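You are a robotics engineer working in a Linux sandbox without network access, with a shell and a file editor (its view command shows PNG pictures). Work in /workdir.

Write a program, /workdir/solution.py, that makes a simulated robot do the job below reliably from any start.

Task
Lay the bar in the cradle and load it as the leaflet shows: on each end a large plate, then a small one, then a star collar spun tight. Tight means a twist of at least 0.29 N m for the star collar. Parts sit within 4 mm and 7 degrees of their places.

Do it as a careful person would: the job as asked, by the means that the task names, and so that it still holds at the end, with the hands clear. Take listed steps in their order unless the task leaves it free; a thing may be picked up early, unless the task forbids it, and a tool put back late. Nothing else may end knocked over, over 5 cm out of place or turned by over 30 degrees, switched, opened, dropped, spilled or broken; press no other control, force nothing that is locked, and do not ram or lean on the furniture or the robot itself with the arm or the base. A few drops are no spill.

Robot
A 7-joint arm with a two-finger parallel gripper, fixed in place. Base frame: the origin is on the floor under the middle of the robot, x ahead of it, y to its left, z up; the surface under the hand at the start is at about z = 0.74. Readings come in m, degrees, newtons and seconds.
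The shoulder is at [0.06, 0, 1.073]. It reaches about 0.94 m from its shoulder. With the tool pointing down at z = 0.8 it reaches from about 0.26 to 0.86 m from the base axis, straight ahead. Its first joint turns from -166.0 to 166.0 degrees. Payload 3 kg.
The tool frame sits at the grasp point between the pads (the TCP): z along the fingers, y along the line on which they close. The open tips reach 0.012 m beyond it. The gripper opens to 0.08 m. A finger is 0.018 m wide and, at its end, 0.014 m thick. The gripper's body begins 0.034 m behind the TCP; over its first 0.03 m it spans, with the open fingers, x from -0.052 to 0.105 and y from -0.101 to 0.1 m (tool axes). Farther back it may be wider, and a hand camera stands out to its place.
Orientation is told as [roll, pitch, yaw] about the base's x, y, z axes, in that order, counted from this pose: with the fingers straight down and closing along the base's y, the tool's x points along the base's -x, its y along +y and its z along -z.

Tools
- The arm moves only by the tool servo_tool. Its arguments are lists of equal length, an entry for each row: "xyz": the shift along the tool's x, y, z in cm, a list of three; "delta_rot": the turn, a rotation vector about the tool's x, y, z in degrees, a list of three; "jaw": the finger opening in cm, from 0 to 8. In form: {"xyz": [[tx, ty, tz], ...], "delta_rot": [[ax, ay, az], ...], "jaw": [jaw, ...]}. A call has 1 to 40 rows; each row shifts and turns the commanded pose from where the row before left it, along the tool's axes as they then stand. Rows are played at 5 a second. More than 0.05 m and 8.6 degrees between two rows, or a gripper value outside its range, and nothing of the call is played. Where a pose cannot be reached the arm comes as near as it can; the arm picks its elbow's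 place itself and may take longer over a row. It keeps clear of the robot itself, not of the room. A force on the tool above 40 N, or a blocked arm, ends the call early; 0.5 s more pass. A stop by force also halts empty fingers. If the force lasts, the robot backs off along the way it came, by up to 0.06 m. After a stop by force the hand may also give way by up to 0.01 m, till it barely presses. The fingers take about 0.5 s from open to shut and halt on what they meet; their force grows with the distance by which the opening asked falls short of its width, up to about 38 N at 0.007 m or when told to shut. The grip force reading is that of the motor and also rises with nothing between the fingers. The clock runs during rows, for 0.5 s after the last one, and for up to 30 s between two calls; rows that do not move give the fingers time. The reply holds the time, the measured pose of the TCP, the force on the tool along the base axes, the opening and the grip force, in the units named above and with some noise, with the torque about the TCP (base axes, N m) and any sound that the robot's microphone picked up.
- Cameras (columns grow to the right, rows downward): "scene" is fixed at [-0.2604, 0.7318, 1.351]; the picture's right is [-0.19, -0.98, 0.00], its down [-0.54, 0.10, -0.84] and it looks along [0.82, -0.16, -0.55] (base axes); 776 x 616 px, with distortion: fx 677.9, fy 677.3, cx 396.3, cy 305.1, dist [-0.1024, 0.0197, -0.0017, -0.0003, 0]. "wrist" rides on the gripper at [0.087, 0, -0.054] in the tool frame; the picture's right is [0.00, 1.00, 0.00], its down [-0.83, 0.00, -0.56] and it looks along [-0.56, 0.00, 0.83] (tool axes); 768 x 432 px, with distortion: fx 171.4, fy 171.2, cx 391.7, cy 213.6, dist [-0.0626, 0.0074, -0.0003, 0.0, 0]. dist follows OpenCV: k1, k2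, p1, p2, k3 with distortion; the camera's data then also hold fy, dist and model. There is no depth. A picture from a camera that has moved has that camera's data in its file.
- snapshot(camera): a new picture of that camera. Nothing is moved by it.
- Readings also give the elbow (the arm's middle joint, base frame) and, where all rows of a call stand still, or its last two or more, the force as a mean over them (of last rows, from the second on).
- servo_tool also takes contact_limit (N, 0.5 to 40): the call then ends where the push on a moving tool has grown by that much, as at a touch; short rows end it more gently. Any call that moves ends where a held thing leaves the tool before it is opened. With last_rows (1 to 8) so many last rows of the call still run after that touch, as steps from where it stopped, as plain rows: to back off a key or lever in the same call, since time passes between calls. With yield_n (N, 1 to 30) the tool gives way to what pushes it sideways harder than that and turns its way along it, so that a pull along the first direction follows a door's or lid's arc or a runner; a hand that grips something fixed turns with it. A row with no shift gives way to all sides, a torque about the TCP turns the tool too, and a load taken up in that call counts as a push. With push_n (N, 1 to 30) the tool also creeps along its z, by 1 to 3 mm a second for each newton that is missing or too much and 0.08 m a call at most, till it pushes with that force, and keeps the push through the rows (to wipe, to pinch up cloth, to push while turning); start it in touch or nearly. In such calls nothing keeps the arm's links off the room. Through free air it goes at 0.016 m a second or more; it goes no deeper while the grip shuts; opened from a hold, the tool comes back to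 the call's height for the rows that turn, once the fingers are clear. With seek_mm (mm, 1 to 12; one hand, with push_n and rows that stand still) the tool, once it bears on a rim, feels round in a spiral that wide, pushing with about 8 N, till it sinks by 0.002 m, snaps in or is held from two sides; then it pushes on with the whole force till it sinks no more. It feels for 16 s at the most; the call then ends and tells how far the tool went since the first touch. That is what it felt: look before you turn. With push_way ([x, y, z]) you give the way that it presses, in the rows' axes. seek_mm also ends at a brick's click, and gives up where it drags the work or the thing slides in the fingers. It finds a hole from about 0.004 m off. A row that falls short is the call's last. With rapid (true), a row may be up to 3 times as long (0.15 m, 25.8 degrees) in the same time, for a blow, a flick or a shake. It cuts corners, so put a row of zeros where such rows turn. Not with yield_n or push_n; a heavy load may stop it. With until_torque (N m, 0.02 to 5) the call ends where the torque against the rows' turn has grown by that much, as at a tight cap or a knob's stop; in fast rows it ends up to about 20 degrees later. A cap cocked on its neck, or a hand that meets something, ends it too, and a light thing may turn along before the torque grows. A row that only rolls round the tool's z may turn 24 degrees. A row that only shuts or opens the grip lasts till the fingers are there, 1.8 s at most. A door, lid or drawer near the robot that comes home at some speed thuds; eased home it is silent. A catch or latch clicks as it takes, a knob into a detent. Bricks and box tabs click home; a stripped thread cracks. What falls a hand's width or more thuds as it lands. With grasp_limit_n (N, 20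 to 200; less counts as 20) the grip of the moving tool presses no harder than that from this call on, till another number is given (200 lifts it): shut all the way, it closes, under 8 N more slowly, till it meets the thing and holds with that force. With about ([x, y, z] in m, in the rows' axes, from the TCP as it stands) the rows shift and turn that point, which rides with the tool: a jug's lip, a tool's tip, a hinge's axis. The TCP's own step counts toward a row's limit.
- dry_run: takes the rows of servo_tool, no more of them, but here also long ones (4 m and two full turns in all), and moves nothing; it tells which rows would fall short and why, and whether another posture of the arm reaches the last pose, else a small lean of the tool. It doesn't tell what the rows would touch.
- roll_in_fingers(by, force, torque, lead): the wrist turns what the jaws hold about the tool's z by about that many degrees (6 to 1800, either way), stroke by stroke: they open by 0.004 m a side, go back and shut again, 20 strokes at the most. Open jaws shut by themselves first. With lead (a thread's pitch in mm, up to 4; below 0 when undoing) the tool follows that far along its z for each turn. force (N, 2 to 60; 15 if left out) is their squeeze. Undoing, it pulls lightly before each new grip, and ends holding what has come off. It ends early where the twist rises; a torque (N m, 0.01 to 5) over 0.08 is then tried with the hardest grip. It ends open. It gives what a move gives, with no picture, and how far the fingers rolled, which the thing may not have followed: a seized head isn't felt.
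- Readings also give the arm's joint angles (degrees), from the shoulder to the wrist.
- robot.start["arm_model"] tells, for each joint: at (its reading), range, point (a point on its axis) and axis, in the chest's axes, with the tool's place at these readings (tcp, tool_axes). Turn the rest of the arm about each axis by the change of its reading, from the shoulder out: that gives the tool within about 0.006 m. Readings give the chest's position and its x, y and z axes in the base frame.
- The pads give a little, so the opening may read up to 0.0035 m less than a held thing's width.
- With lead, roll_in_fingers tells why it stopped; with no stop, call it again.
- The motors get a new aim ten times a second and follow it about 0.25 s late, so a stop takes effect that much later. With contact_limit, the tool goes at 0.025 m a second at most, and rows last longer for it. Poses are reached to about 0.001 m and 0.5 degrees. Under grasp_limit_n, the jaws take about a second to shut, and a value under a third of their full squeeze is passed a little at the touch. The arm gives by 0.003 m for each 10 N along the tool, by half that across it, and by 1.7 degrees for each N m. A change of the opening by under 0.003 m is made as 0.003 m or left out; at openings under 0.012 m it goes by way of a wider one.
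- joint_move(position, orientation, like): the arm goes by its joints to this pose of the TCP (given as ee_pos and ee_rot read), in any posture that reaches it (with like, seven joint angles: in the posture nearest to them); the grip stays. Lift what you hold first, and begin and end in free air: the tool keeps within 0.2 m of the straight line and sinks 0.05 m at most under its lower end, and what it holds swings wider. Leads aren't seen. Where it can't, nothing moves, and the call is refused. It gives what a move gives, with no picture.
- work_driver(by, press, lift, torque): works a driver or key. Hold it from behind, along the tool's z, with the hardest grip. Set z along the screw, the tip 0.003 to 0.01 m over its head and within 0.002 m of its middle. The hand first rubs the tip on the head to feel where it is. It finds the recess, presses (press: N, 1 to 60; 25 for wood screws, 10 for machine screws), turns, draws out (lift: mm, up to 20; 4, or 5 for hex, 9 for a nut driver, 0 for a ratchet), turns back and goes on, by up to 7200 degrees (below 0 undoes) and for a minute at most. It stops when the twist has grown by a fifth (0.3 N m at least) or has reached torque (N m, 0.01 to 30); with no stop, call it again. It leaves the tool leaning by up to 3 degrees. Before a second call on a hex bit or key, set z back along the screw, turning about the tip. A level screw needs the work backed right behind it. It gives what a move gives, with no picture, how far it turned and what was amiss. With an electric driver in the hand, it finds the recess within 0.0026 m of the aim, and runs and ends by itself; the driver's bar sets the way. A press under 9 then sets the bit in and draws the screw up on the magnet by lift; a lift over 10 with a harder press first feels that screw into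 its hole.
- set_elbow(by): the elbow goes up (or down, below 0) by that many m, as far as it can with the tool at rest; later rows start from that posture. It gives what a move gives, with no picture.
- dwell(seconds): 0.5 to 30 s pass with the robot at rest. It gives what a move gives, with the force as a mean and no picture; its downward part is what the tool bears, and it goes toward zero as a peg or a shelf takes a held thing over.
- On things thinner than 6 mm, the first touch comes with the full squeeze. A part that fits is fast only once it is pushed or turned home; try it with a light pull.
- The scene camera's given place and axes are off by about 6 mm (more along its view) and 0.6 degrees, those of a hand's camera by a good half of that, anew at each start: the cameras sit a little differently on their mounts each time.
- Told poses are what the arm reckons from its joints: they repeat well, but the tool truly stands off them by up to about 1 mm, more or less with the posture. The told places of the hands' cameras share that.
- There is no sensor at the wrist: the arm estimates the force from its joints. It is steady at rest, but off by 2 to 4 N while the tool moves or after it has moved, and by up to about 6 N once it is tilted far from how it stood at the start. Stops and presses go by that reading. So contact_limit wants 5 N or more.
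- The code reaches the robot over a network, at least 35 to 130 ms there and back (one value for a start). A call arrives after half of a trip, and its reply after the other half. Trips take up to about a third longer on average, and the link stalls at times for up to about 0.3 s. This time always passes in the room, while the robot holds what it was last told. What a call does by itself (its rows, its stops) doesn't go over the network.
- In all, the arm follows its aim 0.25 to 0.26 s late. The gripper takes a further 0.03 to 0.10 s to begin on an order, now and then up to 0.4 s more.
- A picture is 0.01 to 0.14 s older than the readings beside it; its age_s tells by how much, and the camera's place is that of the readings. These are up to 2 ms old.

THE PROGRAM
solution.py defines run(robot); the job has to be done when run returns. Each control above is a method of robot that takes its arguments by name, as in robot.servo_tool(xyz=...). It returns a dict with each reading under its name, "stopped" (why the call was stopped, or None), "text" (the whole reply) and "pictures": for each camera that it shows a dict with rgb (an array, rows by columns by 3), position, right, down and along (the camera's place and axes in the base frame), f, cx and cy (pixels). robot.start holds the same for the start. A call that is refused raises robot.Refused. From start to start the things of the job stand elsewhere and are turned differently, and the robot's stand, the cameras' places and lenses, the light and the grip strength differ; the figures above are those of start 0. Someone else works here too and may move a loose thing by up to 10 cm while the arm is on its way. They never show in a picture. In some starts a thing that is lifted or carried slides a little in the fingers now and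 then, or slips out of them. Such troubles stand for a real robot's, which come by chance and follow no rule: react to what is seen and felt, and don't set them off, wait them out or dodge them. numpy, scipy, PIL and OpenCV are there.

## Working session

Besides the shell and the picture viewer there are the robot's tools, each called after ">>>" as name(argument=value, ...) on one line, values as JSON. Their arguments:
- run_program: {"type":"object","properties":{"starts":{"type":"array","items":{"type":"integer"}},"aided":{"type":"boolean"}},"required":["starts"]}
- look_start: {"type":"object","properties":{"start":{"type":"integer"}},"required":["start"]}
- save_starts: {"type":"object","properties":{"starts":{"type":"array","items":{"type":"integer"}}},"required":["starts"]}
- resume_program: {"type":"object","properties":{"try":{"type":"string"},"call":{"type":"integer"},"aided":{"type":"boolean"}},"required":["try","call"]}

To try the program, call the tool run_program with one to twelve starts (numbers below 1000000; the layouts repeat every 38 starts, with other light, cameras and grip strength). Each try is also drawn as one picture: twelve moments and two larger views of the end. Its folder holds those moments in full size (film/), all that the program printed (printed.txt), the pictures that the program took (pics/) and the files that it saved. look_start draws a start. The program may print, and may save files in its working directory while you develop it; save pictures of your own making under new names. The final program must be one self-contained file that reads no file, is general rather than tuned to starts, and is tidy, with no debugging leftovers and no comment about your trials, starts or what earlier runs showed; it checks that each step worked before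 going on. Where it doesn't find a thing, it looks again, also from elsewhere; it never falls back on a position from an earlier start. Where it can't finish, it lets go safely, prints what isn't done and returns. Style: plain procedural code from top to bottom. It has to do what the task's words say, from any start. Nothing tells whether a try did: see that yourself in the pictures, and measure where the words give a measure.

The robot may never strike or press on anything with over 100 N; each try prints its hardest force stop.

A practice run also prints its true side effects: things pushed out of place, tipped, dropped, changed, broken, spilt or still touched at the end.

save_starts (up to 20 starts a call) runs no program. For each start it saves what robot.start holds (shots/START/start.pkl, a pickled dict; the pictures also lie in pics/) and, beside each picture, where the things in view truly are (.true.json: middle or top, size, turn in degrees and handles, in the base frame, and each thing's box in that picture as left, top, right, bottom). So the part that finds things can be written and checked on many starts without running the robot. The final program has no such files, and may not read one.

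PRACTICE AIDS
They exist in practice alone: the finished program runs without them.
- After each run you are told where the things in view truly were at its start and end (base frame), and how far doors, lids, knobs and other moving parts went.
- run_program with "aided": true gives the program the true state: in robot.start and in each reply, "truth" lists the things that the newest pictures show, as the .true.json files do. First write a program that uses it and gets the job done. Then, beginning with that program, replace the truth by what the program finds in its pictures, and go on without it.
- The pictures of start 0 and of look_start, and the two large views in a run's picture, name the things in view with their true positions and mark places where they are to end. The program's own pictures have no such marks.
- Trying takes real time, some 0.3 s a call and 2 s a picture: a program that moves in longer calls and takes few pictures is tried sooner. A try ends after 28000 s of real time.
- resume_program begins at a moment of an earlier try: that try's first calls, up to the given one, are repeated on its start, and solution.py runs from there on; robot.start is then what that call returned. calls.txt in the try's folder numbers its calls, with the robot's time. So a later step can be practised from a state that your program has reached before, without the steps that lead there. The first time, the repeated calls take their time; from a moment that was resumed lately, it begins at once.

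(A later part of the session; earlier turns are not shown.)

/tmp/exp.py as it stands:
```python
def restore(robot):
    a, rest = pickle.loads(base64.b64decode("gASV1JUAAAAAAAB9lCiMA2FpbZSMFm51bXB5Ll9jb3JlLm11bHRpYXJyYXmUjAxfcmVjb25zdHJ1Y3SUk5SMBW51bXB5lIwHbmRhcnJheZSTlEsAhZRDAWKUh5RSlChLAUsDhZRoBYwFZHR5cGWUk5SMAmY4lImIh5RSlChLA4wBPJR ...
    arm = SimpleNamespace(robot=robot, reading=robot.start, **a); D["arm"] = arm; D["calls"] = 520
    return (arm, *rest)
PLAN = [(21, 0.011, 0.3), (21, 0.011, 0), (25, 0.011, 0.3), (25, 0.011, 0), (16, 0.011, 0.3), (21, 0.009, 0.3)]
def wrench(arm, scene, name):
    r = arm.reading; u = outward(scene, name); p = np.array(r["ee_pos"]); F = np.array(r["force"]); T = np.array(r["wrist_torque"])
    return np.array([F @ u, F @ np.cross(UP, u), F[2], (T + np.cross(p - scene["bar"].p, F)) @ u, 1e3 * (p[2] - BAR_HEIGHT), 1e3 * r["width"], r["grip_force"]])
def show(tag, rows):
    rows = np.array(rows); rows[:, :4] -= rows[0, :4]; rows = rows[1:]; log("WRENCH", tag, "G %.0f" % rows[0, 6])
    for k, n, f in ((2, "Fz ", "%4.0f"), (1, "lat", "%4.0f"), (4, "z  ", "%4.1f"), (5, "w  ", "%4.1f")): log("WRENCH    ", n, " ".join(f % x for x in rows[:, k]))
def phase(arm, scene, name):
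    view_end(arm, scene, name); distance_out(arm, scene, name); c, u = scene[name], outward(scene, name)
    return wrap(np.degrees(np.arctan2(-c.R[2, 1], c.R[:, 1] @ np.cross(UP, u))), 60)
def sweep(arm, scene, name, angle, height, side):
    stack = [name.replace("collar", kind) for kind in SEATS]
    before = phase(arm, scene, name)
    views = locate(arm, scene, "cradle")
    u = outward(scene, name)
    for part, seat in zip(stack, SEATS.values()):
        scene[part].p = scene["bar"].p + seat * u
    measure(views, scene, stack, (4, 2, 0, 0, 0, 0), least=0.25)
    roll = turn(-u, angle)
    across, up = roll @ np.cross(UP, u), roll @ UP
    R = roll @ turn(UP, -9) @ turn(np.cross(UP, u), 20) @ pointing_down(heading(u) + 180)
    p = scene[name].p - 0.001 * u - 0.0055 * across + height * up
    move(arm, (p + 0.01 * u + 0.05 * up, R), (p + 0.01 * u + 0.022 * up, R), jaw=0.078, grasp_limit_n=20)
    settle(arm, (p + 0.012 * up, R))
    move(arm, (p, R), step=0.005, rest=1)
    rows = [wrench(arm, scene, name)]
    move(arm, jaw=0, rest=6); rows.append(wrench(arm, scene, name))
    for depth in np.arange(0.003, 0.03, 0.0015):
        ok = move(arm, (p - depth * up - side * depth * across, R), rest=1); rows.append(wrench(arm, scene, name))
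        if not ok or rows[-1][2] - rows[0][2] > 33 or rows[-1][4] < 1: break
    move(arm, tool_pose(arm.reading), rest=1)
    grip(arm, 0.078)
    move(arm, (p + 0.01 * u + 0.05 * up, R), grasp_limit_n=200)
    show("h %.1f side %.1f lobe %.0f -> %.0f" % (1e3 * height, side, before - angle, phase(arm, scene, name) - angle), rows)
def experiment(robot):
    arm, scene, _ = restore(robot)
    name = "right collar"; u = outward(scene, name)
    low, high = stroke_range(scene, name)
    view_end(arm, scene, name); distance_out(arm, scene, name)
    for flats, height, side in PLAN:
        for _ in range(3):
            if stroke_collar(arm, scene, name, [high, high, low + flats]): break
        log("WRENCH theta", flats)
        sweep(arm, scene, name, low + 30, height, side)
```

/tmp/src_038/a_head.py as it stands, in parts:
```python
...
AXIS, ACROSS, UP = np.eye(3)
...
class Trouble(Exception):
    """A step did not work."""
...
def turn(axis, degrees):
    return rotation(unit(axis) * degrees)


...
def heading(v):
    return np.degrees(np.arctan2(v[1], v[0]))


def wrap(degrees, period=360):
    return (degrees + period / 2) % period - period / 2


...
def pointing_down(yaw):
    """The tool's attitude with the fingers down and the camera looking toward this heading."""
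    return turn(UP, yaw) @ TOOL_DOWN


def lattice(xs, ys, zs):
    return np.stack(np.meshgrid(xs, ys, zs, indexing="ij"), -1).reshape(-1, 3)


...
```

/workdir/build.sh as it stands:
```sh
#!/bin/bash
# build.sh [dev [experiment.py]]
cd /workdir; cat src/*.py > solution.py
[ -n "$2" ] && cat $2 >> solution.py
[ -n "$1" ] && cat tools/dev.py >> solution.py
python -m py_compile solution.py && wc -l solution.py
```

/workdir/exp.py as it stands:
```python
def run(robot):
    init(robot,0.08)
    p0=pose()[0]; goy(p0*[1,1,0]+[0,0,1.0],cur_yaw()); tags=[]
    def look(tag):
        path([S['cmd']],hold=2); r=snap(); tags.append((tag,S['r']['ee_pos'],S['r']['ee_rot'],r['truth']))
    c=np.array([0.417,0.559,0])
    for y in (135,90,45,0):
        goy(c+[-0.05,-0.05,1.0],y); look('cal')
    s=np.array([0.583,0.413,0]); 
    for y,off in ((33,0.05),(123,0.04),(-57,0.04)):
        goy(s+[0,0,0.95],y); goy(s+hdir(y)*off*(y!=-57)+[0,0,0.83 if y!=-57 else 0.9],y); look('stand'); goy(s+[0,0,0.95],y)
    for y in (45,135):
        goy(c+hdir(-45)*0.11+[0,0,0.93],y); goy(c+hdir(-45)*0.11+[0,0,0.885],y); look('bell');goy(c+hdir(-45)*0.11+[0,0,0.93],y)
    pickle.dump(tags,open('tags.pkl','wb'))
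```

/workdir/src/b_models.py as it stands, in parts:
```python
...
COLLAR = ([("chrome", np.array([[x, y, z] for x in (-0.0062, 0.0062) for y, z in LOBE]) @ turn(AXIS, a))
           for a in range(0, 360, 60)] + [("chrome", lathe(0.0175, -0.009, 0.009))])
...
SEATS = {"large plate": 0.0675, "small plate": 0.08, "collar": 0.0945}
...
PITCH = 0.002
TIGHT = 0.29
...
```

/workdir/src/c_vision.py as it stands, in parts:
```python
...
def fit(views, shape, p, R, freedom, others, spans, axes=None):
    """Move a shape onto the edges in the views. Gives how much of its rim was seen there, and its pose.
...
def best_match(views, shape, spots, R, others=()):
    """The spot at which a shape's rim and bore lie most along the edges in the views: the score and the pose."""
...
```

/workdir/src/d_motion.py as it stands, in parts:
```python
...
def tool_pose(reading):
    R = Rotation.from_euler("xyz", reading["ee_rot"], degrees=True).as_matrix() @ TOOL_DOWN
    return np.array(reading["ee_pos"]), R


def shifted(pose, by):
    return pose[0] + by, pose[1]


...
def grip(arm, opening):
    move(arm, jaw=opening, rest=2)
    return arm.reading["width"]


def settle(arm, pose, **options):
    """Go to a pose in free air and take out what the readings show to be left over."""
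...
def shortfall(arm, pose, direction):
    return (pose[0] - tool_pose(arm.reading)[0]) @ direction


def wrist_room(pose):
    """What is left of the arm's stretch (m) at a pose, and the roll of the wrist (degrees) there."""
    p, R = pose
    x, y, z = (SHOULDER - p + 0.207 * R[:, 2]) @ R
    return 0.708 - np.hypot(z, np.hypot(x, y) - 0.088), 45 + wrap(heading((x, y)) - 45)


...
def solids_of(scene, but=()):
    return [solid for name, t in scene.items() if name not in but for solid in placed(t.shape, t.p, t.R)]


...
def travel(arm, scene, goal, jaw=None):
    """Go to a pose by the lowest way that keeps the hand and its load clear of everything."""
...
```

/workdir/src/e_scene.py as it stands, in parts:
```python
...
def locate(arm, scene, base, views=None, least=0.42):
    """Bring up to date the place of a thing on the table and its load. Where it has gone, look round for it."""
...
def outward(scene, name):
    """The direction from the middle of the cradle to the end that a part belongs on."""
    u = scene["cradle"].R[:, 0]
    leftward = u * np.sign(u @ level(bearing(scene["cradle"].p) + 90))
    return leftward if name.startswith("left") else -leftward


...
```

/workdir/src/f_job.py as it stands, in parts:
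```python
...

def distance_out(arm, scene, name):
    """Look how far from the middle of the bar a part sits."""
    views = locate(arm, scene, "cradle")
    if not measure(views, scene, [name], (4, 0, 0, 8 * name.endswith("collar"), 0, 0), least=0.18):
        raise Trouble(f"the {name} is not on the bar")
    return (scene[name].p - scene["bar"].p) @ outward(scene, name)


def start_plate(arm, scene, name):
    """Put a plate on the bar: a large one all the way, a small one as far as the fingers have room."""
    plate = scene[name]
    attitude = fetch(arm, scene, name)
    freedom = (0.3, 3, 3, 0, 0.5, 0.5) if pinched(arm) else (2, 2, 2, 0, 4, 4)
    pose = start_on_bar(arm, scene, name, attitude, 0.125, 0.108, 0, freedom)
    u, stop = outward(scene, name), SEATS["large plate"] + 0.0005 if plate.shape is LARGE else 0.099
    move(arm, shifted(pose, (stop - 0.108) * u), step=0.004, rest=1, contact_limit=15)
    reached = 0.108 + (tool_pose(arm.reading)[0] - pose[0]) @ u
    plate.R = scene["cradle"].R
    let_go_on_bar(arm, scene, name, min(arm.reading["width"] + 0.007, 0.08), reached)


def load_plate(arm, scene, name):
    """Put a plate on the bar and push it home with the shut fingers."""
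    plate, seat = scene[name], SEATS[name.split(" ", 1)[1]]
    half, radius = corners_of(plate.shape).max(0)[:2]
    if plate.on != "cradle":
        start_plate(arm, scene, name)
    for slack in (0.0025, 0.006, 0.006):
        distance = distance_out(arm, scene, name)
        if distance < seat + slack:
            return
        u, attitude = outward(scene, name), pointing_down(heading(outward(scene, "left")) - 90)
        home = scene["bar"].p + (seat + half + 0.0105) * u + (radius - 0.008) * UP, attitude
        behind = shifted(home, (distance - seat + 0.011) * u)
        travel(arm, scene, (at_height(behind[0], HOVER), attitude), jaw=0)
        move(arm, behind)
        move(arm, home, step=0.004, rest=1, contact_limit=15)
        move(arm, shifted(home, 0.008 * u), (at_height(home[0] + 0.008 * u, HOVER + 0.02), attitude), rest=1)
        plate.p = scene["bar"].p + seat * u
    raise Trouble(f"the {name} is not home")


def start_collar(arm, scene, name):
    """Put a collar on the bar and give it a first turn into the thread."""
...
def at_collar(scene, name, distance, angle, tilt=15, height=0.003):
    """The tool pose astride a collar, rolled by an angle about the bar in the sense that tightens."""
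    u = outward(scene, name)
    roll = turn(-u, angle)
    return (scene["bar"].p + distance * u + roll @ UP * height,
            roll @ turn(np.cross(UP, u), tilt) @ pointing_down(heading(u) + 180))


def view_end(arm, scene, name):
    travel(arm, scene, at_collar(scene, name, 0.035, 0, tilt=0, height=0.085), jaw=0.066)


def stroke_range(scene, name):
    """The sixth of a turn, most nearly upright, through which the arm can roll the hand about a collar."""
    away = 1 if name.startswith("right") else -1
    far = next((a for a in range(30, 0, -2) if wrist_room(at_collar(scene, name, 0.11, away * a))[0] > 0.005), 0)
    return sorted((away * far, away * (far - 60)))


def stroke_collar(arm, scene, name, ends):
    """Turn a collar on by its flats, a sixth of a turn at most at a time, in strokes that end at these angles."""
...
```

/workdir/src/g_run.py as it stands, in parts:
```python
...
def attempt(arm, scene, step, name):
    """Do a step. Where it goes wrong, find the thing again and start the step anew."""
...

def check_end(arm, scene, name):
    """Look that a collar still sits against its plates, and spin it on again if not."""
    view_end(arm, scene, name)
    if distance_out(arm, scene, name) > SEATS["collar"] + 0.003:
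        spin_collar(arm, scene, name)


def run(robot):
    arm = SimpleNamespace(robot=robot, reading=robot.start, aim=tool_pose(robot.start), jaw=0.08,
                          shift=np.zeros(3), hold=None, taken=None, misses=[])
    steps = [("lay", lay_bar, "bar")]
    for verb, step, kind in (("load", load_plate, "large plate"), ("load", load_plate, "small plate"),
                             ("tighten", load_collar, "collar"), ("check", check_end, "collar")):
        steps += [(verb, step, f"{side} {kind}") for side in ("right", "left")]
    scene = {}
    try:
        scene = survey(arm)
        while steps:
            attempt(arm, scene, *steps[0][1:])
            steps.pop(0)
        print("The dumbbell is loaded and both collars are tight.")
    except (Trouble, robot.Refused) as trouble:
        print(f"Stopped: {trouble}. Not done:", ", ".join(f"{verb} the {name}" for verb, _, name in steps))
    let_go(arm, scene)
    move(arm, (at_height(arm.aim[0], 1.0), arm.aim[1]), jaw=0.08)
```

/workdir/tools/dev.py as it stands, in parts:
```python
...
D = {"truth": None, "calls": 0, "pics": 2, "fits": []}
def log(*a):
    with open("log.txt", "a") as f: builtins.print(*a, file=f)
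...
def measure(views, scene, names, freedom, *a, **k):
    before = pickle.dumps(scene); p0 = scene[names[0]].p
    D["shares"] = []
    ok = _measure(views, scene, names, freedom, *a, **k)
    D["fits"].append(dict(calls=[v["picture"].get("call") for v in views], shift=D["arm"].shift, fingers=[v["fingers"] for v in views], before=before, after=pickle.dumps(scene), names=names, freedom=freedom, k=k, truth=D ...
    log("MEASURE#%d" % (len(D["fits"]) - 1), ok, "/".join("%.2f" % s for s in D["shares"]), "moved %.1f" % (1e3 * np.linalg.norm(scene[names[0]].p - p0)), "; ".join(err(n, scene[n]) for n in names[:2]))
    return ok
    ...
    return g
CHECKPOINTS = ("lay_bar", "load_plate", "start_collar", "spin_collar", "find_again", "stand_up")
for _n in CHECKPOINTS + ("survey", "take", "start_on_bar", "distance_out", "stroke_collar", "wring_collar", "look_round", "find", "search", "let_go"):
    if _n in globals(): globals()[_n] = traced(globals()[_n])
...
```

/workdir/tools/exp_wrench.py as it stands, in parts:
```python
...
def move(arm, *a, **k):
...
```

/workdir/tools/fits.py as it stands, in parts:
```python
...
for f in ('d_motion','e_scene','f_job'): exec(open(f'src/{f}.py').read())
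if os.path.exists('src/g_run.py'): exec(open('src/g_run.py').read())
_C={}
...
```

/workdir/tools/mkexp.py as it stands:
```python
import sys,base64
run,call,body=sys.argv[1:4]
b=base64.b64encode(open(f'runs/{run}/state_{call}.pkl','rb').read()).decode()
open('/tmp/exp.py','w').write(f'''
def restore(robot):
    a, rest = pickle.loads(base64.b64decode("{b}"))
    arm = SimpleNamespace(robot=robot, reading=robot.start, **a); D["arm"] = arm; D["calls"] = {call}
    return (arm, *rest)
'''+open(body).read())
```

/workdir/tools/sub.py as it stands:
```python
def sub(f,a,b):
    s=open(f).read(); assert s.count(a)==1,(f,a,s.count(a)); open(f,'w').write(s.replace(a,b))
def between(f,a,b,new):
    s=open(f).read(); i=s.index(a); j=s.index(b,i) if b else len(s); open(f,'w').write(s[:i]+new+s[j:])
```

```bash
cd /workdir && python - <<'E'
s=open('tools/exp_sweep.py').read()
s=s[:s.index('def experiment')]
s=s.replace('def sweep(arm, scene, name, angle, height, side):','def sweep(arm, scene, name, angle, height, side, limit, top):').replace('    before = phase(arm, scene, name)\n','    view_end(arm, scene, name)\n').replace('grasp_limit_n=20)','grasp_limit_n=limit)').replace('> 33 or rows[-1][4] < 1','> top or rows[-1][4] < 0')
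s=s.replace('''show("h %.1f side %.1f lobe %.0f -> %.0f" % (1e3 * height, side, before - angle, phase(arm, scene, name) - angle), rows)''','''show("h %.1f side %.1f" % (1e3 * height, side), rows)''')
s+='''
def phases(arm, scene, name):
    out = []
    for d, h in ((0.035, 0.085), (0.06, 0.085), (0.085, 0.08)):
        travel(arm, scene, at_collar(scene, name, d, 0, tilt=0, height=h), jaw=0.066)
        views = locate(arm, scene, "cradle"); c, u = scene[name], outward(scene, name); best = None
        for a in ((0, 20, 40) if not out else (0,)):
            f = fit(views, COLLAR, scene["bar"].p + SEATS["collar"] * u, c.R @ turn(AXIS, a), (2, 1, 1, 8, 0, 0), solids_of(scene, but=[name, "leaflet"]), (6, 4, 3, 2, 2))
            best = f if best is None or f[0] > best[0] else best
        c.R = best[2]; c.p = scene["bar"].p + SEATS["collar"] * u
        out.append(wrap(np.degrees(np.arctan2(-c.R[2, 1], c.R[:, 1] @ np.cross(UP, u))), 60))
    return np.array(out)
def experiment(robot):
    arm, scene, _ = restore(robot)
    arm.aim, arm.jaw = tool_pose(arm.reading), 0.066
    name = "left collar"; u = outward(scene, name)
    low, high = stroke_range(scene, name)
    phases(arm, scene, name)
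    for plan in PLAN + [None]:
        for _ in range(3):
            if stroke_collar(arm, scene, name, [high, high, low + 21]): break
        b = phases(arm, scene, "right collar"); a = phases(arm, scene, name)
        log("WRENCH left", a.round(1), "right", b.round(1), "SUM %.1f" % wrap(np.mean(a) + b[0] + np.mean(wrap(b - b[0], 60)), 60))
        if plan: sweep(arm, scene, name, low + 30, *plan)
'''
open('tools/exp_rel.py','w').write(s)
E
(echo "PLAN = [(0.0055, 0.3, 20, 28), (0.0055, 0.3, 20, 28), (0.011, 0.3, 20, 20), (0.011, 0.3, 20, 28), (0.0055, 0.3, 29, 28), (0.0055, 0.3, 200, 28), (0.011, 0.3, 200, 20)]"; cat tools/exp_rel.py) > /tmp/body.py; python tools/mkexp.py 039_start62 448 /tmp/body.py && ./build.sh dev /tmp/exp.py
```

```text
1351 solution.py
```

>>> resume_program(try="039_start62", call=636, aided=true)

```text
start 62: the program ran to its end; ended at 1705 s after 354 calls; force stops 0; side effects: none; picture: runs/044_start62/film.png
truly, at the start (base frame, m): dumbbell cradle middle [0.489, 0.593, 0.788], turned 33.0 degrees; dumbbell bar middle [0.294, 0.54, 0.762], turned -123.0 degrees; large weight plate middle [0.167, 0.712, 0.794], turned 50.0 degrees; small weight plate middle [0.129, 0.748, 0.784], turned -130.0 degrees; large weight plate middle [0.518, 0.378, 0.794], turned -150.0 degrees; small weight plate middle [0.541, 0.332, 0.784], turned 29.0 degrees; star collar middle [0.088, 0.781, 0.772], turned 133.0 degrees; star collar middle [0.568, 0.287, 0.772], turned -67.0 degrees; plate stand middle [0.128, 0.747, 0.751], turned -40.0 degrees
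truly, at the end (base frame, m): dumbbell cradle middle [0.448, 0.557, 0.788], turned -24.0 degrees; dumbbell bar middle [0.449, 0.556, 0.825], turned -114.0 degrees; large weight plate middle [0.387, 0.584, 0.826], turned -114.0 degrees; small weight plate middle [0.376, 0.589, 0.826], turned -114.0 degrees; large weight plate middle [0.51, 0.528, 0.825], turned -114.0 degrees; star collar middle [0.363, 0.595, 0.825], turned -114.0 degrees; leaflet middle [0.579, 0.791, 0.873], turned -45.0 degrees; plate stand middle [0.128, 0.747, 0.751], turned -40.0 degrees; plate stand middle [0.542, 0.332, 0.751], turned -60.0 degrees
calls 802 real 1052
```

```bash
cd /workdir && grep WRENCH runs/044_start62/log.txt | cut -c8-
```

```text
left [20.3 19.6 19.1] right [-15.1 -18.5 -18.8] SUM 2.2
h 5.5 side 0.3 G 17
    Fz    -1    5    9   11   12   12   14   11
    lat   -3   -1    0    3    4    5    5    4
    z    5.9  5.9  5.3  4.8  3.6  1.7  1.0 -1.5
    w   64.8 64.8 64.4 64.0 64.0 64.0 64.0 62.6
left [19.7 17.2 16.6] right [-16.9 -13.7 -12.4] SUM 3.4
h 5.5 side 0.3 G 18
    Fz     0    6    8   11   11   14   15   11
    lat   -0    2    5    5    7    8    9   11
    z    5.8  5.8  5.6  4.6  3.4  2.8  2.3 -1.4
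    w   63.7 63.7 63.7 63.3 63.3 63.3 63.3 63.0
left [20.9 20.7 19.1] right [-13.5 -14.7 -15.4] SUM 5.7
h 11.0 side 0.3 G 18
    Fz     0    7   10   12   15   18   20
    lat   -7   -1    1    3    4    5    6
    z   11.8 11.8 11.2 11.2 10.9 10.7 10.4
    w   59.8 59.8 59.8 59.8 59.5 59.5 59.5
left [18.6 15.9 15.3] right [-16.  -12.9 -11.9] SUM 3.0
h 11.0 side 0.3 G 19
    Fz     2    9   11   15   18   22   25   27   31
    lat   -4    1    2    3    6    8    9   10   15
    z   12.8 12.7 12.7 12.6 12.2 12.1 12.0 11.8 11.4
    w   59.8 59.8 59.8 59.8 59.8 59.8 59.8 59.8 59.8
left [20.7 17.8 16.7] right [-12.6 -13.4 -12.4] SUM 5.5
h 5.5 side 0.3 G 26
    Fz    -0    6    8   12   14   14   15   17   19   15
    lat    0    2    5    8    9    9   10   14   15   14
    z    6.2  6.0  5.9  5.7  5.3  3.9  2.9  2.0  1.6 -1.5
    w   63.7 63.7 63.3 63.3 63.0 63.0 63.0 62.6 62.6 61.9
left [20.8 20.3 19.6] right [-10.8 -10.5 -10.2] SUM 9.7
h 5.5 side 0.3 G 38
    Fz     2    5   10   12   14   17   21   24   19   21   25   27   30
    lat   -3   -2    2    3    4    5    8   12   11   12   13   16   18
    z    6.4  6.3  6.0  5.9  5.1  5.1  4.9  4.9  1.5  1.4  1.2  0.5  0.0
    w   62.3 62.3 61.9 61.9 61.6 61.6 61.6 61.6 59.8 59.8 59.8 59.8 59.5
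left [20.7 20.  19.2] right [-10.1  -8.1  -6.8] SUM 11.6
h 11.0 side 0.3 G 38
    Fz     2    8   12   14   19   21
    lat   -5   -1    1    3    5    5
    z   12.9 12.8 13.0 13.0 13.0 12.9
    w   59.2 59.2 59.2 59.2 59.2 59.2
left [20.  18.9 19.1] right [-8.3 -8.1 -7.9] SUM 11.2
```

```bash
cd /workdir && python - <<'E'
s=open('tools/exp_rel.py').read()
s=s[:s.index('def phases')]
s+='''
def phases(arm, scene, name):
    out = []
    view_end(arm, scene, name); locate(arm, scene, "cradle")
    for d, h in ((0.11, 0.05), (0.13, 0.035), (0.14, 0.025)):
        travel(arm, scene, at_collar(scene, name, d, 0, tilt=0, height=h), jaw=0.08)
        views = [look(arm)]; c, u = scene[name], outward(scene, name); best = None
        for a in ((0, 20, 40) if not out else (0, -4, 4)):
            f = fit(views, COLLAR, scene["bar"].p + SEATS["collar"] * u, c.R @ turn(AXIS, a), (1, 2, 2, 8, 0, 0), solids_of(scene, but=[name, "leaflet"]), (6, 4, 3, 2, 2))
            best = f if best is None or f[0] > best[0] else best
        c.R = best[2]; c.p = scene["bar"].p + SEATS["collar"] * u
        out.append(wrap(np.degrees(np.arctan2(-c.R[2, 1], c.R[:, 1] @ np.cross(UP, u))), 60))
        log("WRENCH    view", D["calls"], "%.2f" % best[0])
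    return np.array(out)
'''
open('tools/exp_rel_lib.py','w').write(s)
open('/tmp/body.py','w').write(s+'''
def experiment(robot):
    arm, scene, _ = restore(robot)
    arm.aim, arm.jaw = tool_pose(arm.reading), 0.066
    name = "left collar"; u = outward(scene, name)
    for n in ("right collar", name, "right collar", name): log("WRENCH", n, phases(arm, scene, n).round(1))
    view_end(arm, scene, name); locate(arm, scene, "cradle")
    for limit in (20, 20):
        p, R = at_collar(scene, name, 0.103, -50)
        y = R[:, 1] * np.sign(R[2, 1]); p = p - 0.0125 * y
        move(arm, at_collar(scene, name, 0.11, 0, height=0.07), jaw=0.08, grasp_limit_n=limit); move(arm, at_collar(scene, name, 0.103, 0), at_collar(scene, name, 0.103, -25), at_collar(scene, name, 0.103, -50)); settle(arm, (p, R))
        f0 = np.array(arm.reading["force"])
        for w in (0.074, 0.07, 0.066, 0.062, 0.058, 0.054, 0.05, 0, 0):
            move(arm, jaw=w, rest=4); f = arm.reading["force"] - f0
            log("WRENCH one finger", w, "w", arm.reading["width"], "G", arm.reading["grip_force"], "Fy %.1f" % (f @ y), f, "moved %.1f" % (1e3 * (arm.reading["ee_pos"] - p) @ y), arm.reading["stopped"])
        grip(arm, 0.08); move(arm, at_collar(scene, name, 0.103, -50), at_collar(scene, name, 0.103, -25), at_collar(scene, name, 0.103, 0), at_collar(scene, name, 0.11, 0, height=0.07))
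        view_end(arm, scene, name); locate(arm, scene, "cradle")
''')
E
python tools/mkexp.py 039_start62 448 /tmp/body.py && ./build.sh dev /tmp/exp.py
```

```text
1358 solution.py
```

>>> resume_program(try="039_start62", call=636, aided=true)

```text
start 62: the program ran to its end; ended at 1235 s after 66 calls; force stops 0; side effects: none; picture: runs/045_start62/film.png
truly, at the start (base frame, m): dumbbell cradle middle [0.489, 0.593, 0.788], turned 33.0 degrees; dumbbell bar middle [0.294, 0.54, 0.762], turned -123.0 degrees; large weight plate middle [0.167, 0.712, 0.794], turned 50.0 degrees; small weight plate middle [0.129, 0.748, 0.784], turned -130.0 degrees; large weight plate middle [0.518, 0.378, 0.794], turned -150.0 degrees; small weight plate middle [0.541, 0.332, 0.784], turned 29.0 degrees; star collar middle [0.088, 0.781, 0.772], turned 133.0 degrees; star collar middle [0.568, 0.287, 0.772], turned -67.0 degrees; plate stand middle [0.128, 0.747, 0.751], turned -40.0 degrees
truly, at the end (base frame, m): dumbbell cradle middle [0.45, 0.558, 0.788], turned -26.0 degrees; dumbbell bar middle [0.451, 0.558, 0.825], turned 64.0 degrees; large weight plate middle [0.391, 0.588, 0.824], turned 64.0 degrees; small weight plate middle [0.38, 0.593, 0.824], turned 64.0 degrees; large weight plate middle [0.512, 0.529, 0.825], turned 64.0 degrees; star collar middle [0.366, 0.599, 0.825], turned 64.0 degrees; leaflet middle [0.579, 0.791, 0.873], turned -45.0 degrees; plate stand middle [0.542, 0.332, 0.751], turned -60.0 degrees; plate stand middle [0.128, 0.747, 0.751], turned -40.0 degrees
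calls 514 real 135
```

```bash
cd /workdir && grep WRENCH runs/045_start62/log.txt | cut -c8- | grep -v view; grep "WRENCH    view" runs/045_start62/log.txt | awk '{printf "%s:%s ", $3, $4}'; ls runs/045_start62/pics | head -20 | tr '\n' ' '
```

```text
right collar [6.1 5.8 5.3]
left collar [-5.2 -5.1 -5.5]
right collar [6.  5.7 5.7]
left collar [-5.3 -5.4 -5.3]
one finger 0.074 w 0.0749 G 0.1 Fy -0.0 [0.1 0.  0. ] moved 14.6 None
one finger 0.07 w 0.07 G 0.0 Fy 0.1 [0.  0.  0.1] moved 14.6 None
one finger 0.066 w 0.0658 G 0.1 Fy -0.0 [0.1 0.  0. ] moved 14.6 None
one finger 0.062 w 0.0619 G 0.0 Fy 0.0 [0.1 0.  0.1] moved 14.6 None
one finger 0.058 w 0.0577 G 0.0 Fy -0.2 [ 0.2  0.1 -0.1] moved 14.6 None
one finger 0.054 w 0.0539 G 0.0 Fy -0.0 [0.1 0.  0. ] moved 14.6 None
one finger 0.05 w 0.05 G 1.8 Fy -2.3 [ 0.8  2.2 -1.1] moved 14.4 None
one finger 0 w 0.0469 G 18.4 Fy -2.9 [ 2.4  3.6 -0.2] moved 14.1 None
one finger 0 w 0.0469 G 18.0 Fy -3.1 [ 2.5  3.8 -0.2] moved 14.1 None
one finger 0.074 w 0.0749 G 0.1 Fy -0.0 [-0.1  0.1  0. ] moved 14.1 None
one finger 0.07 w 0.07 G 0.1 Fy -0.0 [-0.1  0.1  0. ] moved 14.1 None
one finger 0.066 w 0.0658 G 0.0 Fy -0.1 [0.  0.1 0. ] moved 14.1 None
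one finger 0.062 w 0.0619 G 0.0 Fy 0.0 [-0.1  0.1  0.1] moved 14.1 None
one finger 0.058 w 0.0577 G 0.0 Fy 0.0 [-0.1  0.1  0.1] moved 14.1 None
one finger 0.054 w 0.0539 G 0.0 Fy 0.1 [-0.1  0.   0.1] moved 14.1 None
one finger 0.05 w 0.0504 G 2.0 Fy -4.0 [ 1.6  2.4 -2.8] moved 13.3 None
one finger 0 w 0.0473 G 17.7 Fy -2.7 [ 1.6  3.2 -0.5] moved 12.8 None
one finger 0 w 0.0469 G 17.8 Fy -2.5 [ 1.4  2.8 -0.6] moved 12.8 None
452:0.80 454:0.83 456:0.84 460:0.77 462:0.80 464:0.78 468:0.82 470:0.85 472:0.85 476:0.76 478:0.81 480:0.79 696_wrist.json 696_wrist.png 698_wrist.json 698_wrist.png 700_wrist.json 700_wrist.png 702_wrist.json 702_wrist.png 704_wrist.json 704_wrist.png 706_wrist.json 706_wrist.png 708_wrist.json 708_wrist.png 710_wrist.json 710_wrist.png 712_wrist.json 712_wrist.png 714_wrist.json 714_wrist.png 
```

```bash
cd /workdir && python - <<'E'
s=open('/tmp/body.py').read()
s=s.replace('-50','50').replace('-25','25').replace('''    for n in ("right collar", name, "right collar", name): log("WRENCH", n, phases(arm, scene, n).round(1))\n''','').replace('for limit in (20, 20)','for limit in (20, 23)')
open('/tmp/body.py','w').write(s)
E
python tools/mkexp.py 039_start62 448 /tmp/body.py && ./build.sh dev /tmp/exp.py
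```

```text
1357 solution.py
```

>>> resume_program(try="039_start62", call=636, aided=true)

```text
start 62: the program ran to its end; ended at 1187 s after 36 calls; force stops 0; side effects: none; picture: runs/046_start62/film.png
truly, at the start (base frame, m): dumbbell cradle middle [0.489, 0.593, 0.788], turned 33.0 degrees; dumbbell bar middle [0.294, 0.54, 0.762], turned -123.0 degrees; large weight plate middle [0.167, 0.712, 0.794], turned 50.0 degrees; small weight plate middle [0.129, 0.748, 0.784], turned -130.0 degrees; large weight plate middle [0.518, 0.378, 0.794], turned -150.0 degrees; small weight plate middle [0.541, 0.332, 0.784], turned 29.0 degrees; star collar middle [0.088, 0.781, 0.772], turned 133.0 degrees; star collar middle [0.568, 0.287, 0.772], turned -67.0 degrees; plate stand middle [0.128, 0.747, 0.751], turned -40.0 degrees
truly, at the end (base frame, m): dumbbell cradle middle [0.45, 0.558, 0.788], turned -26.0 degrees; dumbbell bar middle [0.451, 0.558, 0.825], turned 65.0 degrees; large weight plate middle [0.39, 0.586, 0.824], turned 65.0 degrees; small weight plate middle [0.379, 0.592, 0.824], turned 65.0 degrees; large weight plate middle [0.512, 0.529, 0.825], turned 65.0 degrees; star collar middle [0.365, 0.598, 0.825], turned -115.0 degrees; leaflet middle [0.579, 0.791, 0.873], turned -45.0 degrees; plate stand middle [0.542, 0.332, 0.751], turned -60.0 degrees; plate stand middle [0.128, 0.747, 0.751], turned -40.0 degrees
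calls 484 real 126
```

```bash
cd /workdir && grep WRENCH runs/046_start62/log.txt | cut -c8- | grep -v view | cut -c1-150
```

```text
one finger 0.074 w 0.0752 G 1.6 Fy 3.4 [1.1 1.3 3. ] moved 0.5 None
one finger 0.07 w 0.0711 G 3.0 Fy 5.6 [1.8 2.1 5.1] moved 2.6 None
one finger 0.066 w 0.0672 G 4.7 Fy 7.5 [0.9 3.3 7. ] moved 4.0 None
one finger 0.062 w 0.0637 G 6.1 Fy 9.7 [2.3 4.1 8.7] moved 5.5 None
one finger 0.058 w 0.0598 G 8.0 Fy 13.1 [ 3.   7.8 10.1] moved 7.2 None
one finger 0.054 w 0.0563 G 8.7 Fy 15.5 [ 4.7  8.3 12.2] moved 8.8 None
one finger 0.05 w 0.0528 G 11.1 Fy 19.8 [ 5.6 11.  15.5] moved 10.8 None
one finger 0 w 0.0508 G 18.1 Fy 20.8 [ 4.8 12.6 15.9] moved 11.5 None
one finger 0 w 0.0508 G 19.0 Fy 20.7 [ 4.7 12.5 15.9] moved 11.5 None
one finger 0.074 w 0.0742 G 1.2 Fy 3.8 [1.5 3.  2.2] moved 1.1 None
one finger 0.07 w 0.0711 G 2.8 Fy 6.7 [3.2 5.4 3.5] moved 2.7 None
one finger 0.066 w 0.0672 G 4.2 Fy 9.1 [4.2 7.  5. ] moved 4.5 None
one finger 0.062 w 0.064 G 6.1 Fy 12.2 [5.3 7.4 8.4] moved 6.1 None
one finger 0.058 w 0.0602 G 7.6 Fy 16.0 [ 6.7  9.9 11. ] moved 8.1 None
one finger 0.054 w 0.0567 G 9.2 Fy 19.1 [ 5.4 12.2 13.8] moved 9.5 None
one finger 0.05 w 0.0536 G 11.0 Fy 22.5 [ 6.6 15.4 15.3] moved 11.0 None
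one finger 0 w 0.0508 G 21.5 Fy 24.5 [ 7.5 17.5 16. ] moved 12.5 None
one finger 0 w 0.0508 G 22.2 Fy 24.4 [ 7.4 17.6 15.9] moved 12.5 None
```

```bash
cd /workdir && python - <<'E'
s=open('tools/exp_rel_lib.py').read()
s=s.replace('''    for depth in np.arange(0.003, 0.03, 0.0015):
        ok = move(arm, (p - depth * up - side * depth * across, R), rest=1); rows.append(wrench(arm, scene, name))
''','''    offset = 0
    for depth in np.arange(0.002, 0.03, 0.002):
        offset = np.clip(offset + (side - (rows[-1][1] - rows[0][1])) / 5000, -0.008, 0.008)
        ok = move(arm, (p - depth * up - offset * across, R), rest=1); rows.append(wrench(arm, scene, name))
''').replace('rows[-1][4] < 0','rows[-1][4] < 1.5').replace('''        log("WRENCH    view", D["calls"], "%.2f" % best[0])\n''','').replace("((0.11, 0.05), (0.13, 0.035), (0.14, 0.025))","((0.12, 0.045), (0.14, 0.025))")
s+='''
def experiment(robot):
    arm, scene, _ = restore(robot)
    arm.aim, arm.jaw = tool_pose(arm.reading), 0.066
    name = NAME; other = "right collar" if name.startswith("left") else "left collar"
    low, high = stroke_range(scene, name)
    for plan in PLAN + [None]:
        b = phases(arm, scene, other); a = phases(arm, scene, name)
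        log("WRENCH own", a.round(1), "other", b.round(1), "SUM %.1f" % wrap(a[0] + np.mean(wrap(a - a[0], 60)) + b[0] + np.mean(wrap(b - b[0], 60)), 60))
        if not plan: break
        for _ in range(3):
            if stroke_collar(arm, scene, name, [high, low + plan[0]] if (a[0] + 30 - low + 1) % 60 > plan[0] - 3 or _ else [low + plan[0]]): break
        log("WRENCH theta", plan[0])
        sweep(arm, scene, name, low + 30, *plan[1:])
'''
open('tools/exp_rel2.py','w').write(s)
E
(echo "NAME = 'left collar'; PLAN = [(21, 0.006, 0, 20, 28), (21, 0.006, 0, 20, 28), (25, 0.006, 0, 20, 28), (21, 0.006, 10, 20, 28), (25, 0.006, 10, 20, 28), (21, 0.006, 16, 20, 28), (21, 0.006, 0, 29, 28), (21, 0.006, 0, 200, 28)]"; cat tools/exp_rel2.py) > /tmp/body.py; python tools/mkexp.py 039_start62 448 /tmp/body.py && ./build.sh dev /tmp/exp.py
```

```text
1357 solution.py
```

>>> resume_program(try="039_start62", call=636, aided=true)

```text
start 62: the program ran to its end; ended at 1678 s after 325 calls; force stops 0; side effects: none; picture: runs/047_start62/film.png
truly, at the start (base frame, m): dumbbell cradle middle [0.489, 0.593, 0.788], turned 33.0 degrees; dumbbell bar middle [0.294, 0.54, 0.762], turned -123.0 degrees; large weight plate middle [0.167, 0.712, 0.794], turned 50.0 degrees; small weight plate middle [0.129, 0.748, 0.784], turned -130.0 degrees; large weight plate middle [0.518, 0.378, 0.794], turned -150.0 degrees; small weight plate middle [0.541, 0.332, 0.784], turned 29.0 degrees; star collar middle [0.088, 0.781, 0.772], turned 133.0 degrees; star collar middle [0.568, 0.287, 0.772], turned -67.0 degrees; plate stand middle [0.128, 0.747, 0.751], turned -40.0 degrees
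truly, at the end (base frame, m): dumbbell cradle middle [0.448, 0.557, 0.788], turned -25.0 degrees; dumbbell bar middle [0.449, 0.557, 0.825], turned -115.0 degrees; large weight plate middle [0.388, 0.584, 0.825], turned -115.0 degrees; small weight plate middle [0.377, 0.59, 0.825], turned -115.0 degrees; star collar middle [0.364, 0.597, 0.825], turned -115.0 degrees; plate stand middle [0.128, 0.747, 0.751], turned -40.0 degrees; leaflet middle [0.579, 0.791, 0.873], turned -45.0 degrees; plate stand middle [0.542, 0.332, 0.751], turned -60.0 degrees
calls 773 real 962
```

```bash
cd /workdir && grep WRENCH runs/047_start62/log.txt | cut -c8- | cut -c1-150
```

```text
own [-7.1 -5.4] other [6.1 5.4] SUM -0.5
theta 21
h 6.0 side 0.0 G 18
    Fz     1    4    8   11   14   17   12
    lat   -2    1    3    2    1    1   -2
    z    6.5  6.5  6.4  6.0  5.2  5.2  1.3
    w   64.0 64.0 64.0 64.0 64.0 64.0 63.7
own [11.8 11.2] other [-10.8 -10.2] SUM 1.0
theta 21
h 6.0 side 0.0 G 18
    Fz     0    4    8   10   10   14   15   13
    lat    0   -2    3    1   -1    2    0    1
    z    5.8  5.8  5.9  5.3  3.5  3.3  2.2  0.2
    w   64.0 64.0 64.0 63.7 63.7 63.7 63.7 63.7
own [12.9 14.3] other [-14.4 -12.5] SUM 0.2
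theta 25
h 6.0 side 0.0 G 18
    Fz    -0    6   10   14   18   21   24   26   29
    lat   -8   -0    1    2    1    2    3    2    3
    z    6.6  6.6  6.5  6.5  6.4  5.8  5.4  4.8  4.3
    w   61.6 61.6 61.6 61.6 61.2 61.2 61.2 61.6 61.6
own [29.3 29.4] other [-28.4 -28. ] SUM 1.2
theta 21
h 6.0 side 10.0 G 19
    Fz    -0    6   11   16   14   15
    lat   -6    4    7   11   11   11
    z    6.3  6.2  6.2  6.0  2.4  0.7
    w   64.0 64.0 64.0 64.0 63.7 63.7
own [21.9 22.2] other [-20.4 -20.3] SUM 1.7
theta 25
h 6.0 side 10.0 G 18
    Fz     0    4    8   11   11   12
    lat   -0    3    5   10   10   13
    z    6.5  6.4  5.9  4.7  3.3  0.9
    w   63.3 63.3 63.0 63.0 63.0 63.0
own [22.  21.5] other [-19.2 -18.9] SUM 2.7
theta 21
h 6.0 side 16.0 G 19
    Fz    -0    6   10   12   15   16   17
    lat   -3    8   14   15   19   17   17
    z    5.7  5.5  5.2  4.4  2.5  2.4  1.1
    w   63.3 63.3 63.3 63.0 63.0 63.0 62.6
own [19.4 19.7] other [-14.  -13.2] SUM 5.9
theta 21
h 6.0 side 0.0 G 26
    Fz     2    4    9   12   16   16   19   22   20
    lat   -3   -2    3    2    3   -0    1    1   -2
    z    6.5  6.5  6.4  6.3  6.1  4.3  3.9  3.5  1.4
    w   62.3 62.3 62.3 61.9 61.9 61.9 61.9 61.9 61.9
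own [13.2 13.2] other [-7.8 -7.4] SUM 5.6
theta 21
h 6.0 side 0.0 G 38
    Fz     1    4    9   13   16   21   24   28   32
    lat   -4   -0    1    2    1    2    1    2    4
    z    8.2  8.2  8.1  8.1  8.1  8.3  8.3  8.2  8.2
    w   59.5 59.5 59.5 59.5 59.5 59.5 59.5 59.5 59.2
own [26.3 25. ] other [-16.9 -17.5] SUM 8.4
```

```bash
cd /workdir && (echo "NAME = 'left collar'; PLAN = [(21, 0.006, 17, 20, 28), (21, 0.006, 17, 20, 28), (15, 0.0095, 17, 20, 28), (10, 0.012, 17, 20, 28), (5, 0.014, 17, 20, 28), (21, 0.006, 24, 20, 28), (21, 0.006, 12, 200, 28), (21, 0.006, 17, 200, 28)]"; cat tools/exp_rel2.py) > /tmp/body.py; python tools/mkexp.py 039_start62 448 /tmp/body.py && ./build.sh dev /tmp/exp.py
```

```text
1357 solution.py
```

>>> resume_program(try="039_start62", call=636, aided=true)

```text
start 62: the program ran to its end; ended at 1721 s after 348 calls; force stops 1, the hardest at 40 N; side effects: none; picture: runs/048_start62/film.png
truly, at the start (base frame, m): dumbbell cradle middle [0.489, 0.593, 0.788], turned 33.0 degrees; dumbbell bar middle [0.294, 0.54, 0.762], turned -123.0 degrees; large weight plate middle [0.167, 0.712, 0.794], turned 50.0 degrees; small weight plate middle [0.129, 0.748, 0.784], turned -130.0 degrees; large weight plate middle [0.518, 0.378, 0.794], turned -150.0 degrees; small weight plate middle [0.541, 0.332, 0.784], turned 29.0 degrees; star collar middle [0.088, 0.781, 0.772], turned 133.0 degrees; star collar middle [0.568, 0.287, 0.772], turned -67.0 degrees; plate stand middle [0.128, 0.747, 0.751], turned -40.0 degrees
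truly, at the end (base frame, m): dumbbell cradle middle [0.449, 0.559, 0.788], turned -26.0 degrees; dumbbell bar middle [0.45, 0.558, 0.825], turned 64.0 degrees; large weight plate middle [0.39, 0.588, 0.824], turned 64.0 degrees; small weight plate middle [0.379, 0.594, 0.824], turned 64.0 degrees; star collar middle [0.366, 0.6, 0.825], turned 64.0 degrees; plate stand middle [0.128, 0.747, 0.751], turned -40.0 degrees; leaflet middle [0.579, 0.791, 0.873], turned -45.0 degrees; plate stand middle [0.542, 0.332, 0.751], turned -60.0 degrees
calls 796 real 1159
```

```bash
cd /workdir && grep WRENCH runs/048_start62/log.txt | cut -c8- | cut -c1-150
```

```text
own [-7.  -5.2] other [3.5 5.4] SUM -1.6
theta 21
h 6.0 side 17.0 G 18
    Fz     0    6   11   13   15   16   18
    lat    1    9   13   17   18   18   19
    z    5.9  6.0  5.8  4.0  3.2  1.8  0.6
    w   64.0 64.0 64.0 63.7 63.7 63.3 63.0
own [18.6 20.2] other [-13.8 -13.3] SUM 5.8
theta 21
h 6.0 side 17.0 G 18
    Fz    -1    6   11   13   14   17   13
    lat   -3    7   15   16   21   19   17
    z    6.1  5.9  5.1  4.2  2.7  2.3 -1.3
    w   64.4 64.0 64.0 63.7 63.7 63.7 63.3
own [14.8 16.6] other [-9.2 -8.3] SUM 7.0
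theta 15
h 9.5 side 17.0 G 18
    Fz     0    6   11   14   15   18   21   25   15
    lat    1    8   14   15   18   16   17   21   15
    z    9.2  9.2  9.0  8.5  6.5  6.0  5.4  5.2 -1.2
    w   64.4 64.4 64.0 64.0 64.0 64.0 64.4 64.4 64.0
own [ 9.9 10.3] other [-1.6 -0.5] SUM 9.0
theta 10
h 12.0 side 17.0 G 19
    Fz    -1    5   11   14   13   16   20   23   10
    lat   -3    7   14   18   17   18   19   17   16
    z   12.2 11.9 11.9 11.1  8.1  7.8  7.4  7.0 -0.1
    w   64.0 63.7 63.7 63.7 63.7 63.7 63.7 63.7 63.3
own [5.3 7.4] other [2.1 2.6] SUM 8.7
theta 5
h 14.0 side 17.0 G 17
    Fz    -0    5   10   12   11   12   17   21   22   12
    lat   -1    9   16   17   18   15   19   20   18   15
    z   13.7 13.4 13.2 12.0 10.5 10.1  9.7  9.3  9.1  1.0
    w   62.6 62.3 62.3 62.3 62.3 62.3 62.3 62.3 62.3 62.3
own [-0.4 -1.4] other [11.9 11.5] SUM 10.8
theta 21
h 6.0 side 24.0 G 19
    Fz    -1    7   13   12   14   17
    lat   -3   12   19   19   19   20
    z    6.6  6.0  5.7  3.9  2.4  1.4
    w   62.6 61.9 61.9 61.9 61.6 61.2
own [18.9 18.9] other [-8.6 -8.5] SUM 10.4
theta 21
h 6.0 side 12.0 G 38
    Fz    -2    4    9   12   16   19   23   27    0
    lat   -3    4   11   15   14   12   13   15    0
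    z    5.4  5.3  5.1  4.9  4.5  4.4  4.3  4.0  1.3
    w   62.3 61.9 61.9 61.9 61.6 61.6 61.6 61.6 68.3
own [-29.8  29. ] other [-18.3 -17.6] SUM 11.7
theta 21
h 6.0 side 17.0 G 37
    Fz     2    6   12   17   20   24   28
    lat   -3    7   14   20   18   20   21
    z    8.4  8.2  8.2  8.2  8.2  8.1  8.1
    w   60.2 60.2 60.2 60.2 59.8 59.8 59.8
own [24.6 23.7] other [-12.  -11.6] SUM 12.4
```

```bash
cd /workdir && cp -r src /tmp/src_039 && python - <<'E'
exec(open('tools/sub.py').read())
f='src/f_job.py'
between(f,'def distance_out','def start_plate','''def distance_out(scene, name):
    """How far from the middle of the bar a part sits."""
    return (scene[name].p - scene["bar"].p) @ outward(scene, name)


''')
sub(f,'''        distance = distance_out(arm, scene, name)
        if distance < seat + slack:
''','''        if not measure(locate(arm, scene, "cradle"), scene, [name], (4, 0, 0, 0, 0, 0), least=0.18):
            raise Trouble(f"the {name} is not on the bar")
        distance = distance_out(scene, name)
        if distance < seat + slack:
''')
between(f,'def view_end',None,'''def view_collar(arm, scene, name):
    """Measure where a collar sits on the bar and how it is turned, from above and from further out. Gives the views."""
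    collar = scene[name]
    travel(arm, scene, at_collar(scene, name, 0.035, 0, tilt=0, height=0.085), jaw=0.066)
    views = locate(arm, scene, "cradle")
    travel(arm, scene, at_collar(scene, name, 0.115, 0, tilt=0, height=0.05))
    views.append(look(arm))
    R, fine = turn(UP, heading(outward(scene, name))), np.arange(-2, 3) * 0.001
    spots = scene["bar"].p + lattice(np.arange(0.09, 0.112, 0.001), fine, fine) @ R.T
    _, collar.p, collar.R = max((best_match(views, COLLAR, spots, R @ turn(AXIS, a)) for a in range(0, 60, 5)),
                                key=lambda f: f[0])
    if not measure(views, scene, [name], (2, 1, 1, 4, 0, 0), least=0.3, spans=(4, 3, 2, 2)):
        raise Trouble(f"the {name} is not on the bar")
    return views


def flats_angle(scene, name):
    """The roll of the hand, give or take sixths of a turn, at which it meets a collar's flats."""
    lobe = scene[name].R[:, 1]
    return np.degrees(np.arctan2(-lobe[2], lobe @ np.cross(UP, outward(scene, name)))) + 30


def stroke_range(scene, name):
    """The sixth of a turn, most nearly upright, through which the arm can roll the hand about a collar."""
    away = 1 if name.startswith("right") else -1
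    far = next((a for a in range(30, 0, -2) if wrist_room(at_collar(scene, name, 0.11, away * a))[0] > 0.005), 0)
    return sorted((away * far, away * (far - 60)))


def stroke_collar(arm, scene, name, ends):
    """Turn a collar on by its flats, a sixth of a turn at most at a time, in strokes that end at these angles."""
    collar, u = scene[name], outward(scene, name)
    low, _ = stroke_range(scene, name)
    flats, distance = flats_angle(scene, name), max(distance_out(scene, name), SEATS["collar"])
    move(arm, shifted(at_collar(scene, name, distance + 0.01, 0), 0.07 * UP), jaw=0.066)
    if not settle(arm, at_collar(scene, name, distance + 0.0065, 0), contact_limit=15):
        raise Trouble(f"the fingers met something on their way to the {name}")
    for end in ends:
        angle = low + (flats - low + 1) % 60 - 1
        end = max(end, angle)
        move(arm, at_collar(scene, name, distance + 0.0065, angle))
        if not 0.043 < grip(arm, 0) < 0.054:
            raise Trouble(f"the fingers did not close on the {name}")
        distance = max(distance - PITCH * (end - angle) / 360, SEATS["collar"])
        move(arm, at_collar(scene, name, distance + 0.0065, end))
        flats = end + np.interp(arm.reading["width"], (0.0487, 0.0505, 0.052), (0, 15, 30))
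        grip(arm, 0.066)
        collar.p, collar.R = scene["bar"].p + distance * u, turn(-u, flats + 30) @ turn(UP, heading(u))
    move(arm, at_collar(scene, name, distance + 0.0065, 0),
         shifted(at_collar(scene, name, distance + 0.015, 0), 0.07 * UP))


def load_collar(arm, scene, name):
    """Put a collar on the bar and spin it down its thread to the plates."""
    if scene[name].on != "cradle":
        start_collar(arm, scene, name)
    for batch in range(7):
        view_collar(arm, scene, name)
        if distance_out(scene, name) < SEATS["collar"] + 0.003 and batch >= 3:
            return
        stroke_collar(arm, scene, name, [stroke_range(scene, name)[1]] * 14)
    raise Trouble(f"the {name} does not run down to the plates")


def wring_collar(arm, scene, name, angle):
    """Pinch a lobe against the far rim of the small plate, lean on the lobe and push down: one finger turns the
    collar while the other keeps the bar from turning along. Gives the least twist (N m) that this has put on it."""
    u = outward(scene, name)
    roll = turn(-u, angle)
    across, up = roll @ np.cross(UP, u), roll @ UP
    R = roll @ turn(UP, -9) @ turn(np.cross(UP, u), 20) @ pointing_down(heading(u) + 180)
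    p = scene[name].p - 0.001 * u - 0.0055 * across + 0.009 * up
    move(arm, (p + 0.01 * u + 0.05 * up, R), (p + 0.01 * u + 0.022 * up, R), jaw=0.078)
    settle(arm, (p + 0.012 * up, R))
    move(arm, (p, R), step=0.005, rest=1)
    free, aside, lean, twist = np.array(arm.reading["force"]), 0, 0, 0
    if 0.058 < grip(arm, 0) < 0.067:
        for depth in np.arange(0.002, 0.024, 0.002):
            aside = min(aside + (17 - lean) / 5000, 0.009)
            moved = move(arm, (p - depth * up - aside * across, R), rest=1)
            lean, push = np.array([across, up]) @ (arm.reading["force"] - free)
            on_lobe, on_rim = (arm.reading["grip_force"] + s * lean / 2 for s in (1, -1))
            twist = max(twist, 0.025 * (push - 0.5 * on_rim) + 0.005 * on_lobe)
            if not moved or push > 23 or shortfall(arm, (p, R), -up) < -0.008:
                break
        move(arm, tool_pose(arm.reading), rest=1)
    grip(arm, 0.078)
    move(arm, (p + 0.01 * u + 0.05 * up, R))
    return twist


def tighten_collar(arm, scene, name):
    """Wring a collar, with a lobe set just below the level, till it has borne well over the twist three times."""
    if scene[name].on == "cradle":
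        view_collar(arm, scene, name)
    if scene[name].on != "cradle" or distance_out(scene, name) > SEATS["collar"] + 0.003:
        load_collar(arm, scene, name)
    stack, twists = [name.replace("collar", kind) for kind in SEATS], []
    for _ in range(8):
        low, high = stroke_range(scene, name)
        stroke_collar(arm, scene, name, [high, high, low + 15])
        views = view_collar(arm, scene, name)
        for part, seat in zip(stack, SEATS.values()):
            scene[part].p = scene["bar"].p + seat * outward(scene, name)
        if not measure(views, scene, stack, (4, 2, 0, 0, 0, 0), least=0.25):
            raise Trouble(f"the {name} and its plates do not show on the bar")
        error = wrap(flats_angle(scene, name) - low - 15, 60)
        if abs(error) < 12:
            twists.append(wring_collar(arm, scene, name, low + 30 + error))
            view_collar(arm, scene, name)
        if sum(twist > 1.4 * TIGHT for twist in twists) == 3:
            return
    if sum(twist > 1.1 * TIGHT for twist in twists) < 2:
        raise Trouble(f"the {name} is not tight")
''')
g='src/g_run.py'
between(g,'def check_end','def run','')
sub(g,'''("tighten", load_collar, "collar"), ("check", check_end, "collar")''','''("load", load_collar, "collar"), ("tighten", tighten_collar, "collar")''')
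sub('tools/dev.py','"spin_collar", "find_again"','"load_collar", "tighten_collar", "find_again"')
sub('tools/dev.py','"start_collar", ','')
sub('tools/dev.py','"distance_out", ','"view_collar", ')
E
cat > tools/exp_gauge.py <<'E'

_tighten = tighten_collar
def gauge(arm, scene):
    total = 0
    for n in ("left collar", "right collar"):
        view_collar(arm, scene, n); total += flats_angle(scene, n)
    return total
def tighten_collar(arm, scene, name):
    if "g" not in D: D["g"] = gauge(arm, scene)
    _tighten(arm, scene, name)
    g = gauge(arm, scene); D.setdefault("twists", []).append("D%.1f" % wrap(g - D["g"], 60)); D["g"] = g
E
cat > /tmp/body.py <<'E'
def experiment(robot):
    arm, scene, _ = restore(robot)
    arm.aim, arm.jaw = tool_pose(arm.reading), 0.066
    for n in ("left collar", "right collar"): attempt(arm, scene, tighten_collar, n)
E
cat tools/exp_gauge.py >> /tmp/body.py; python tools/mkexp.py 039_start62 448 /tmp/body.py && ./build.sh dev /tmp/exp.py
```

```text
1322 solution.py
```

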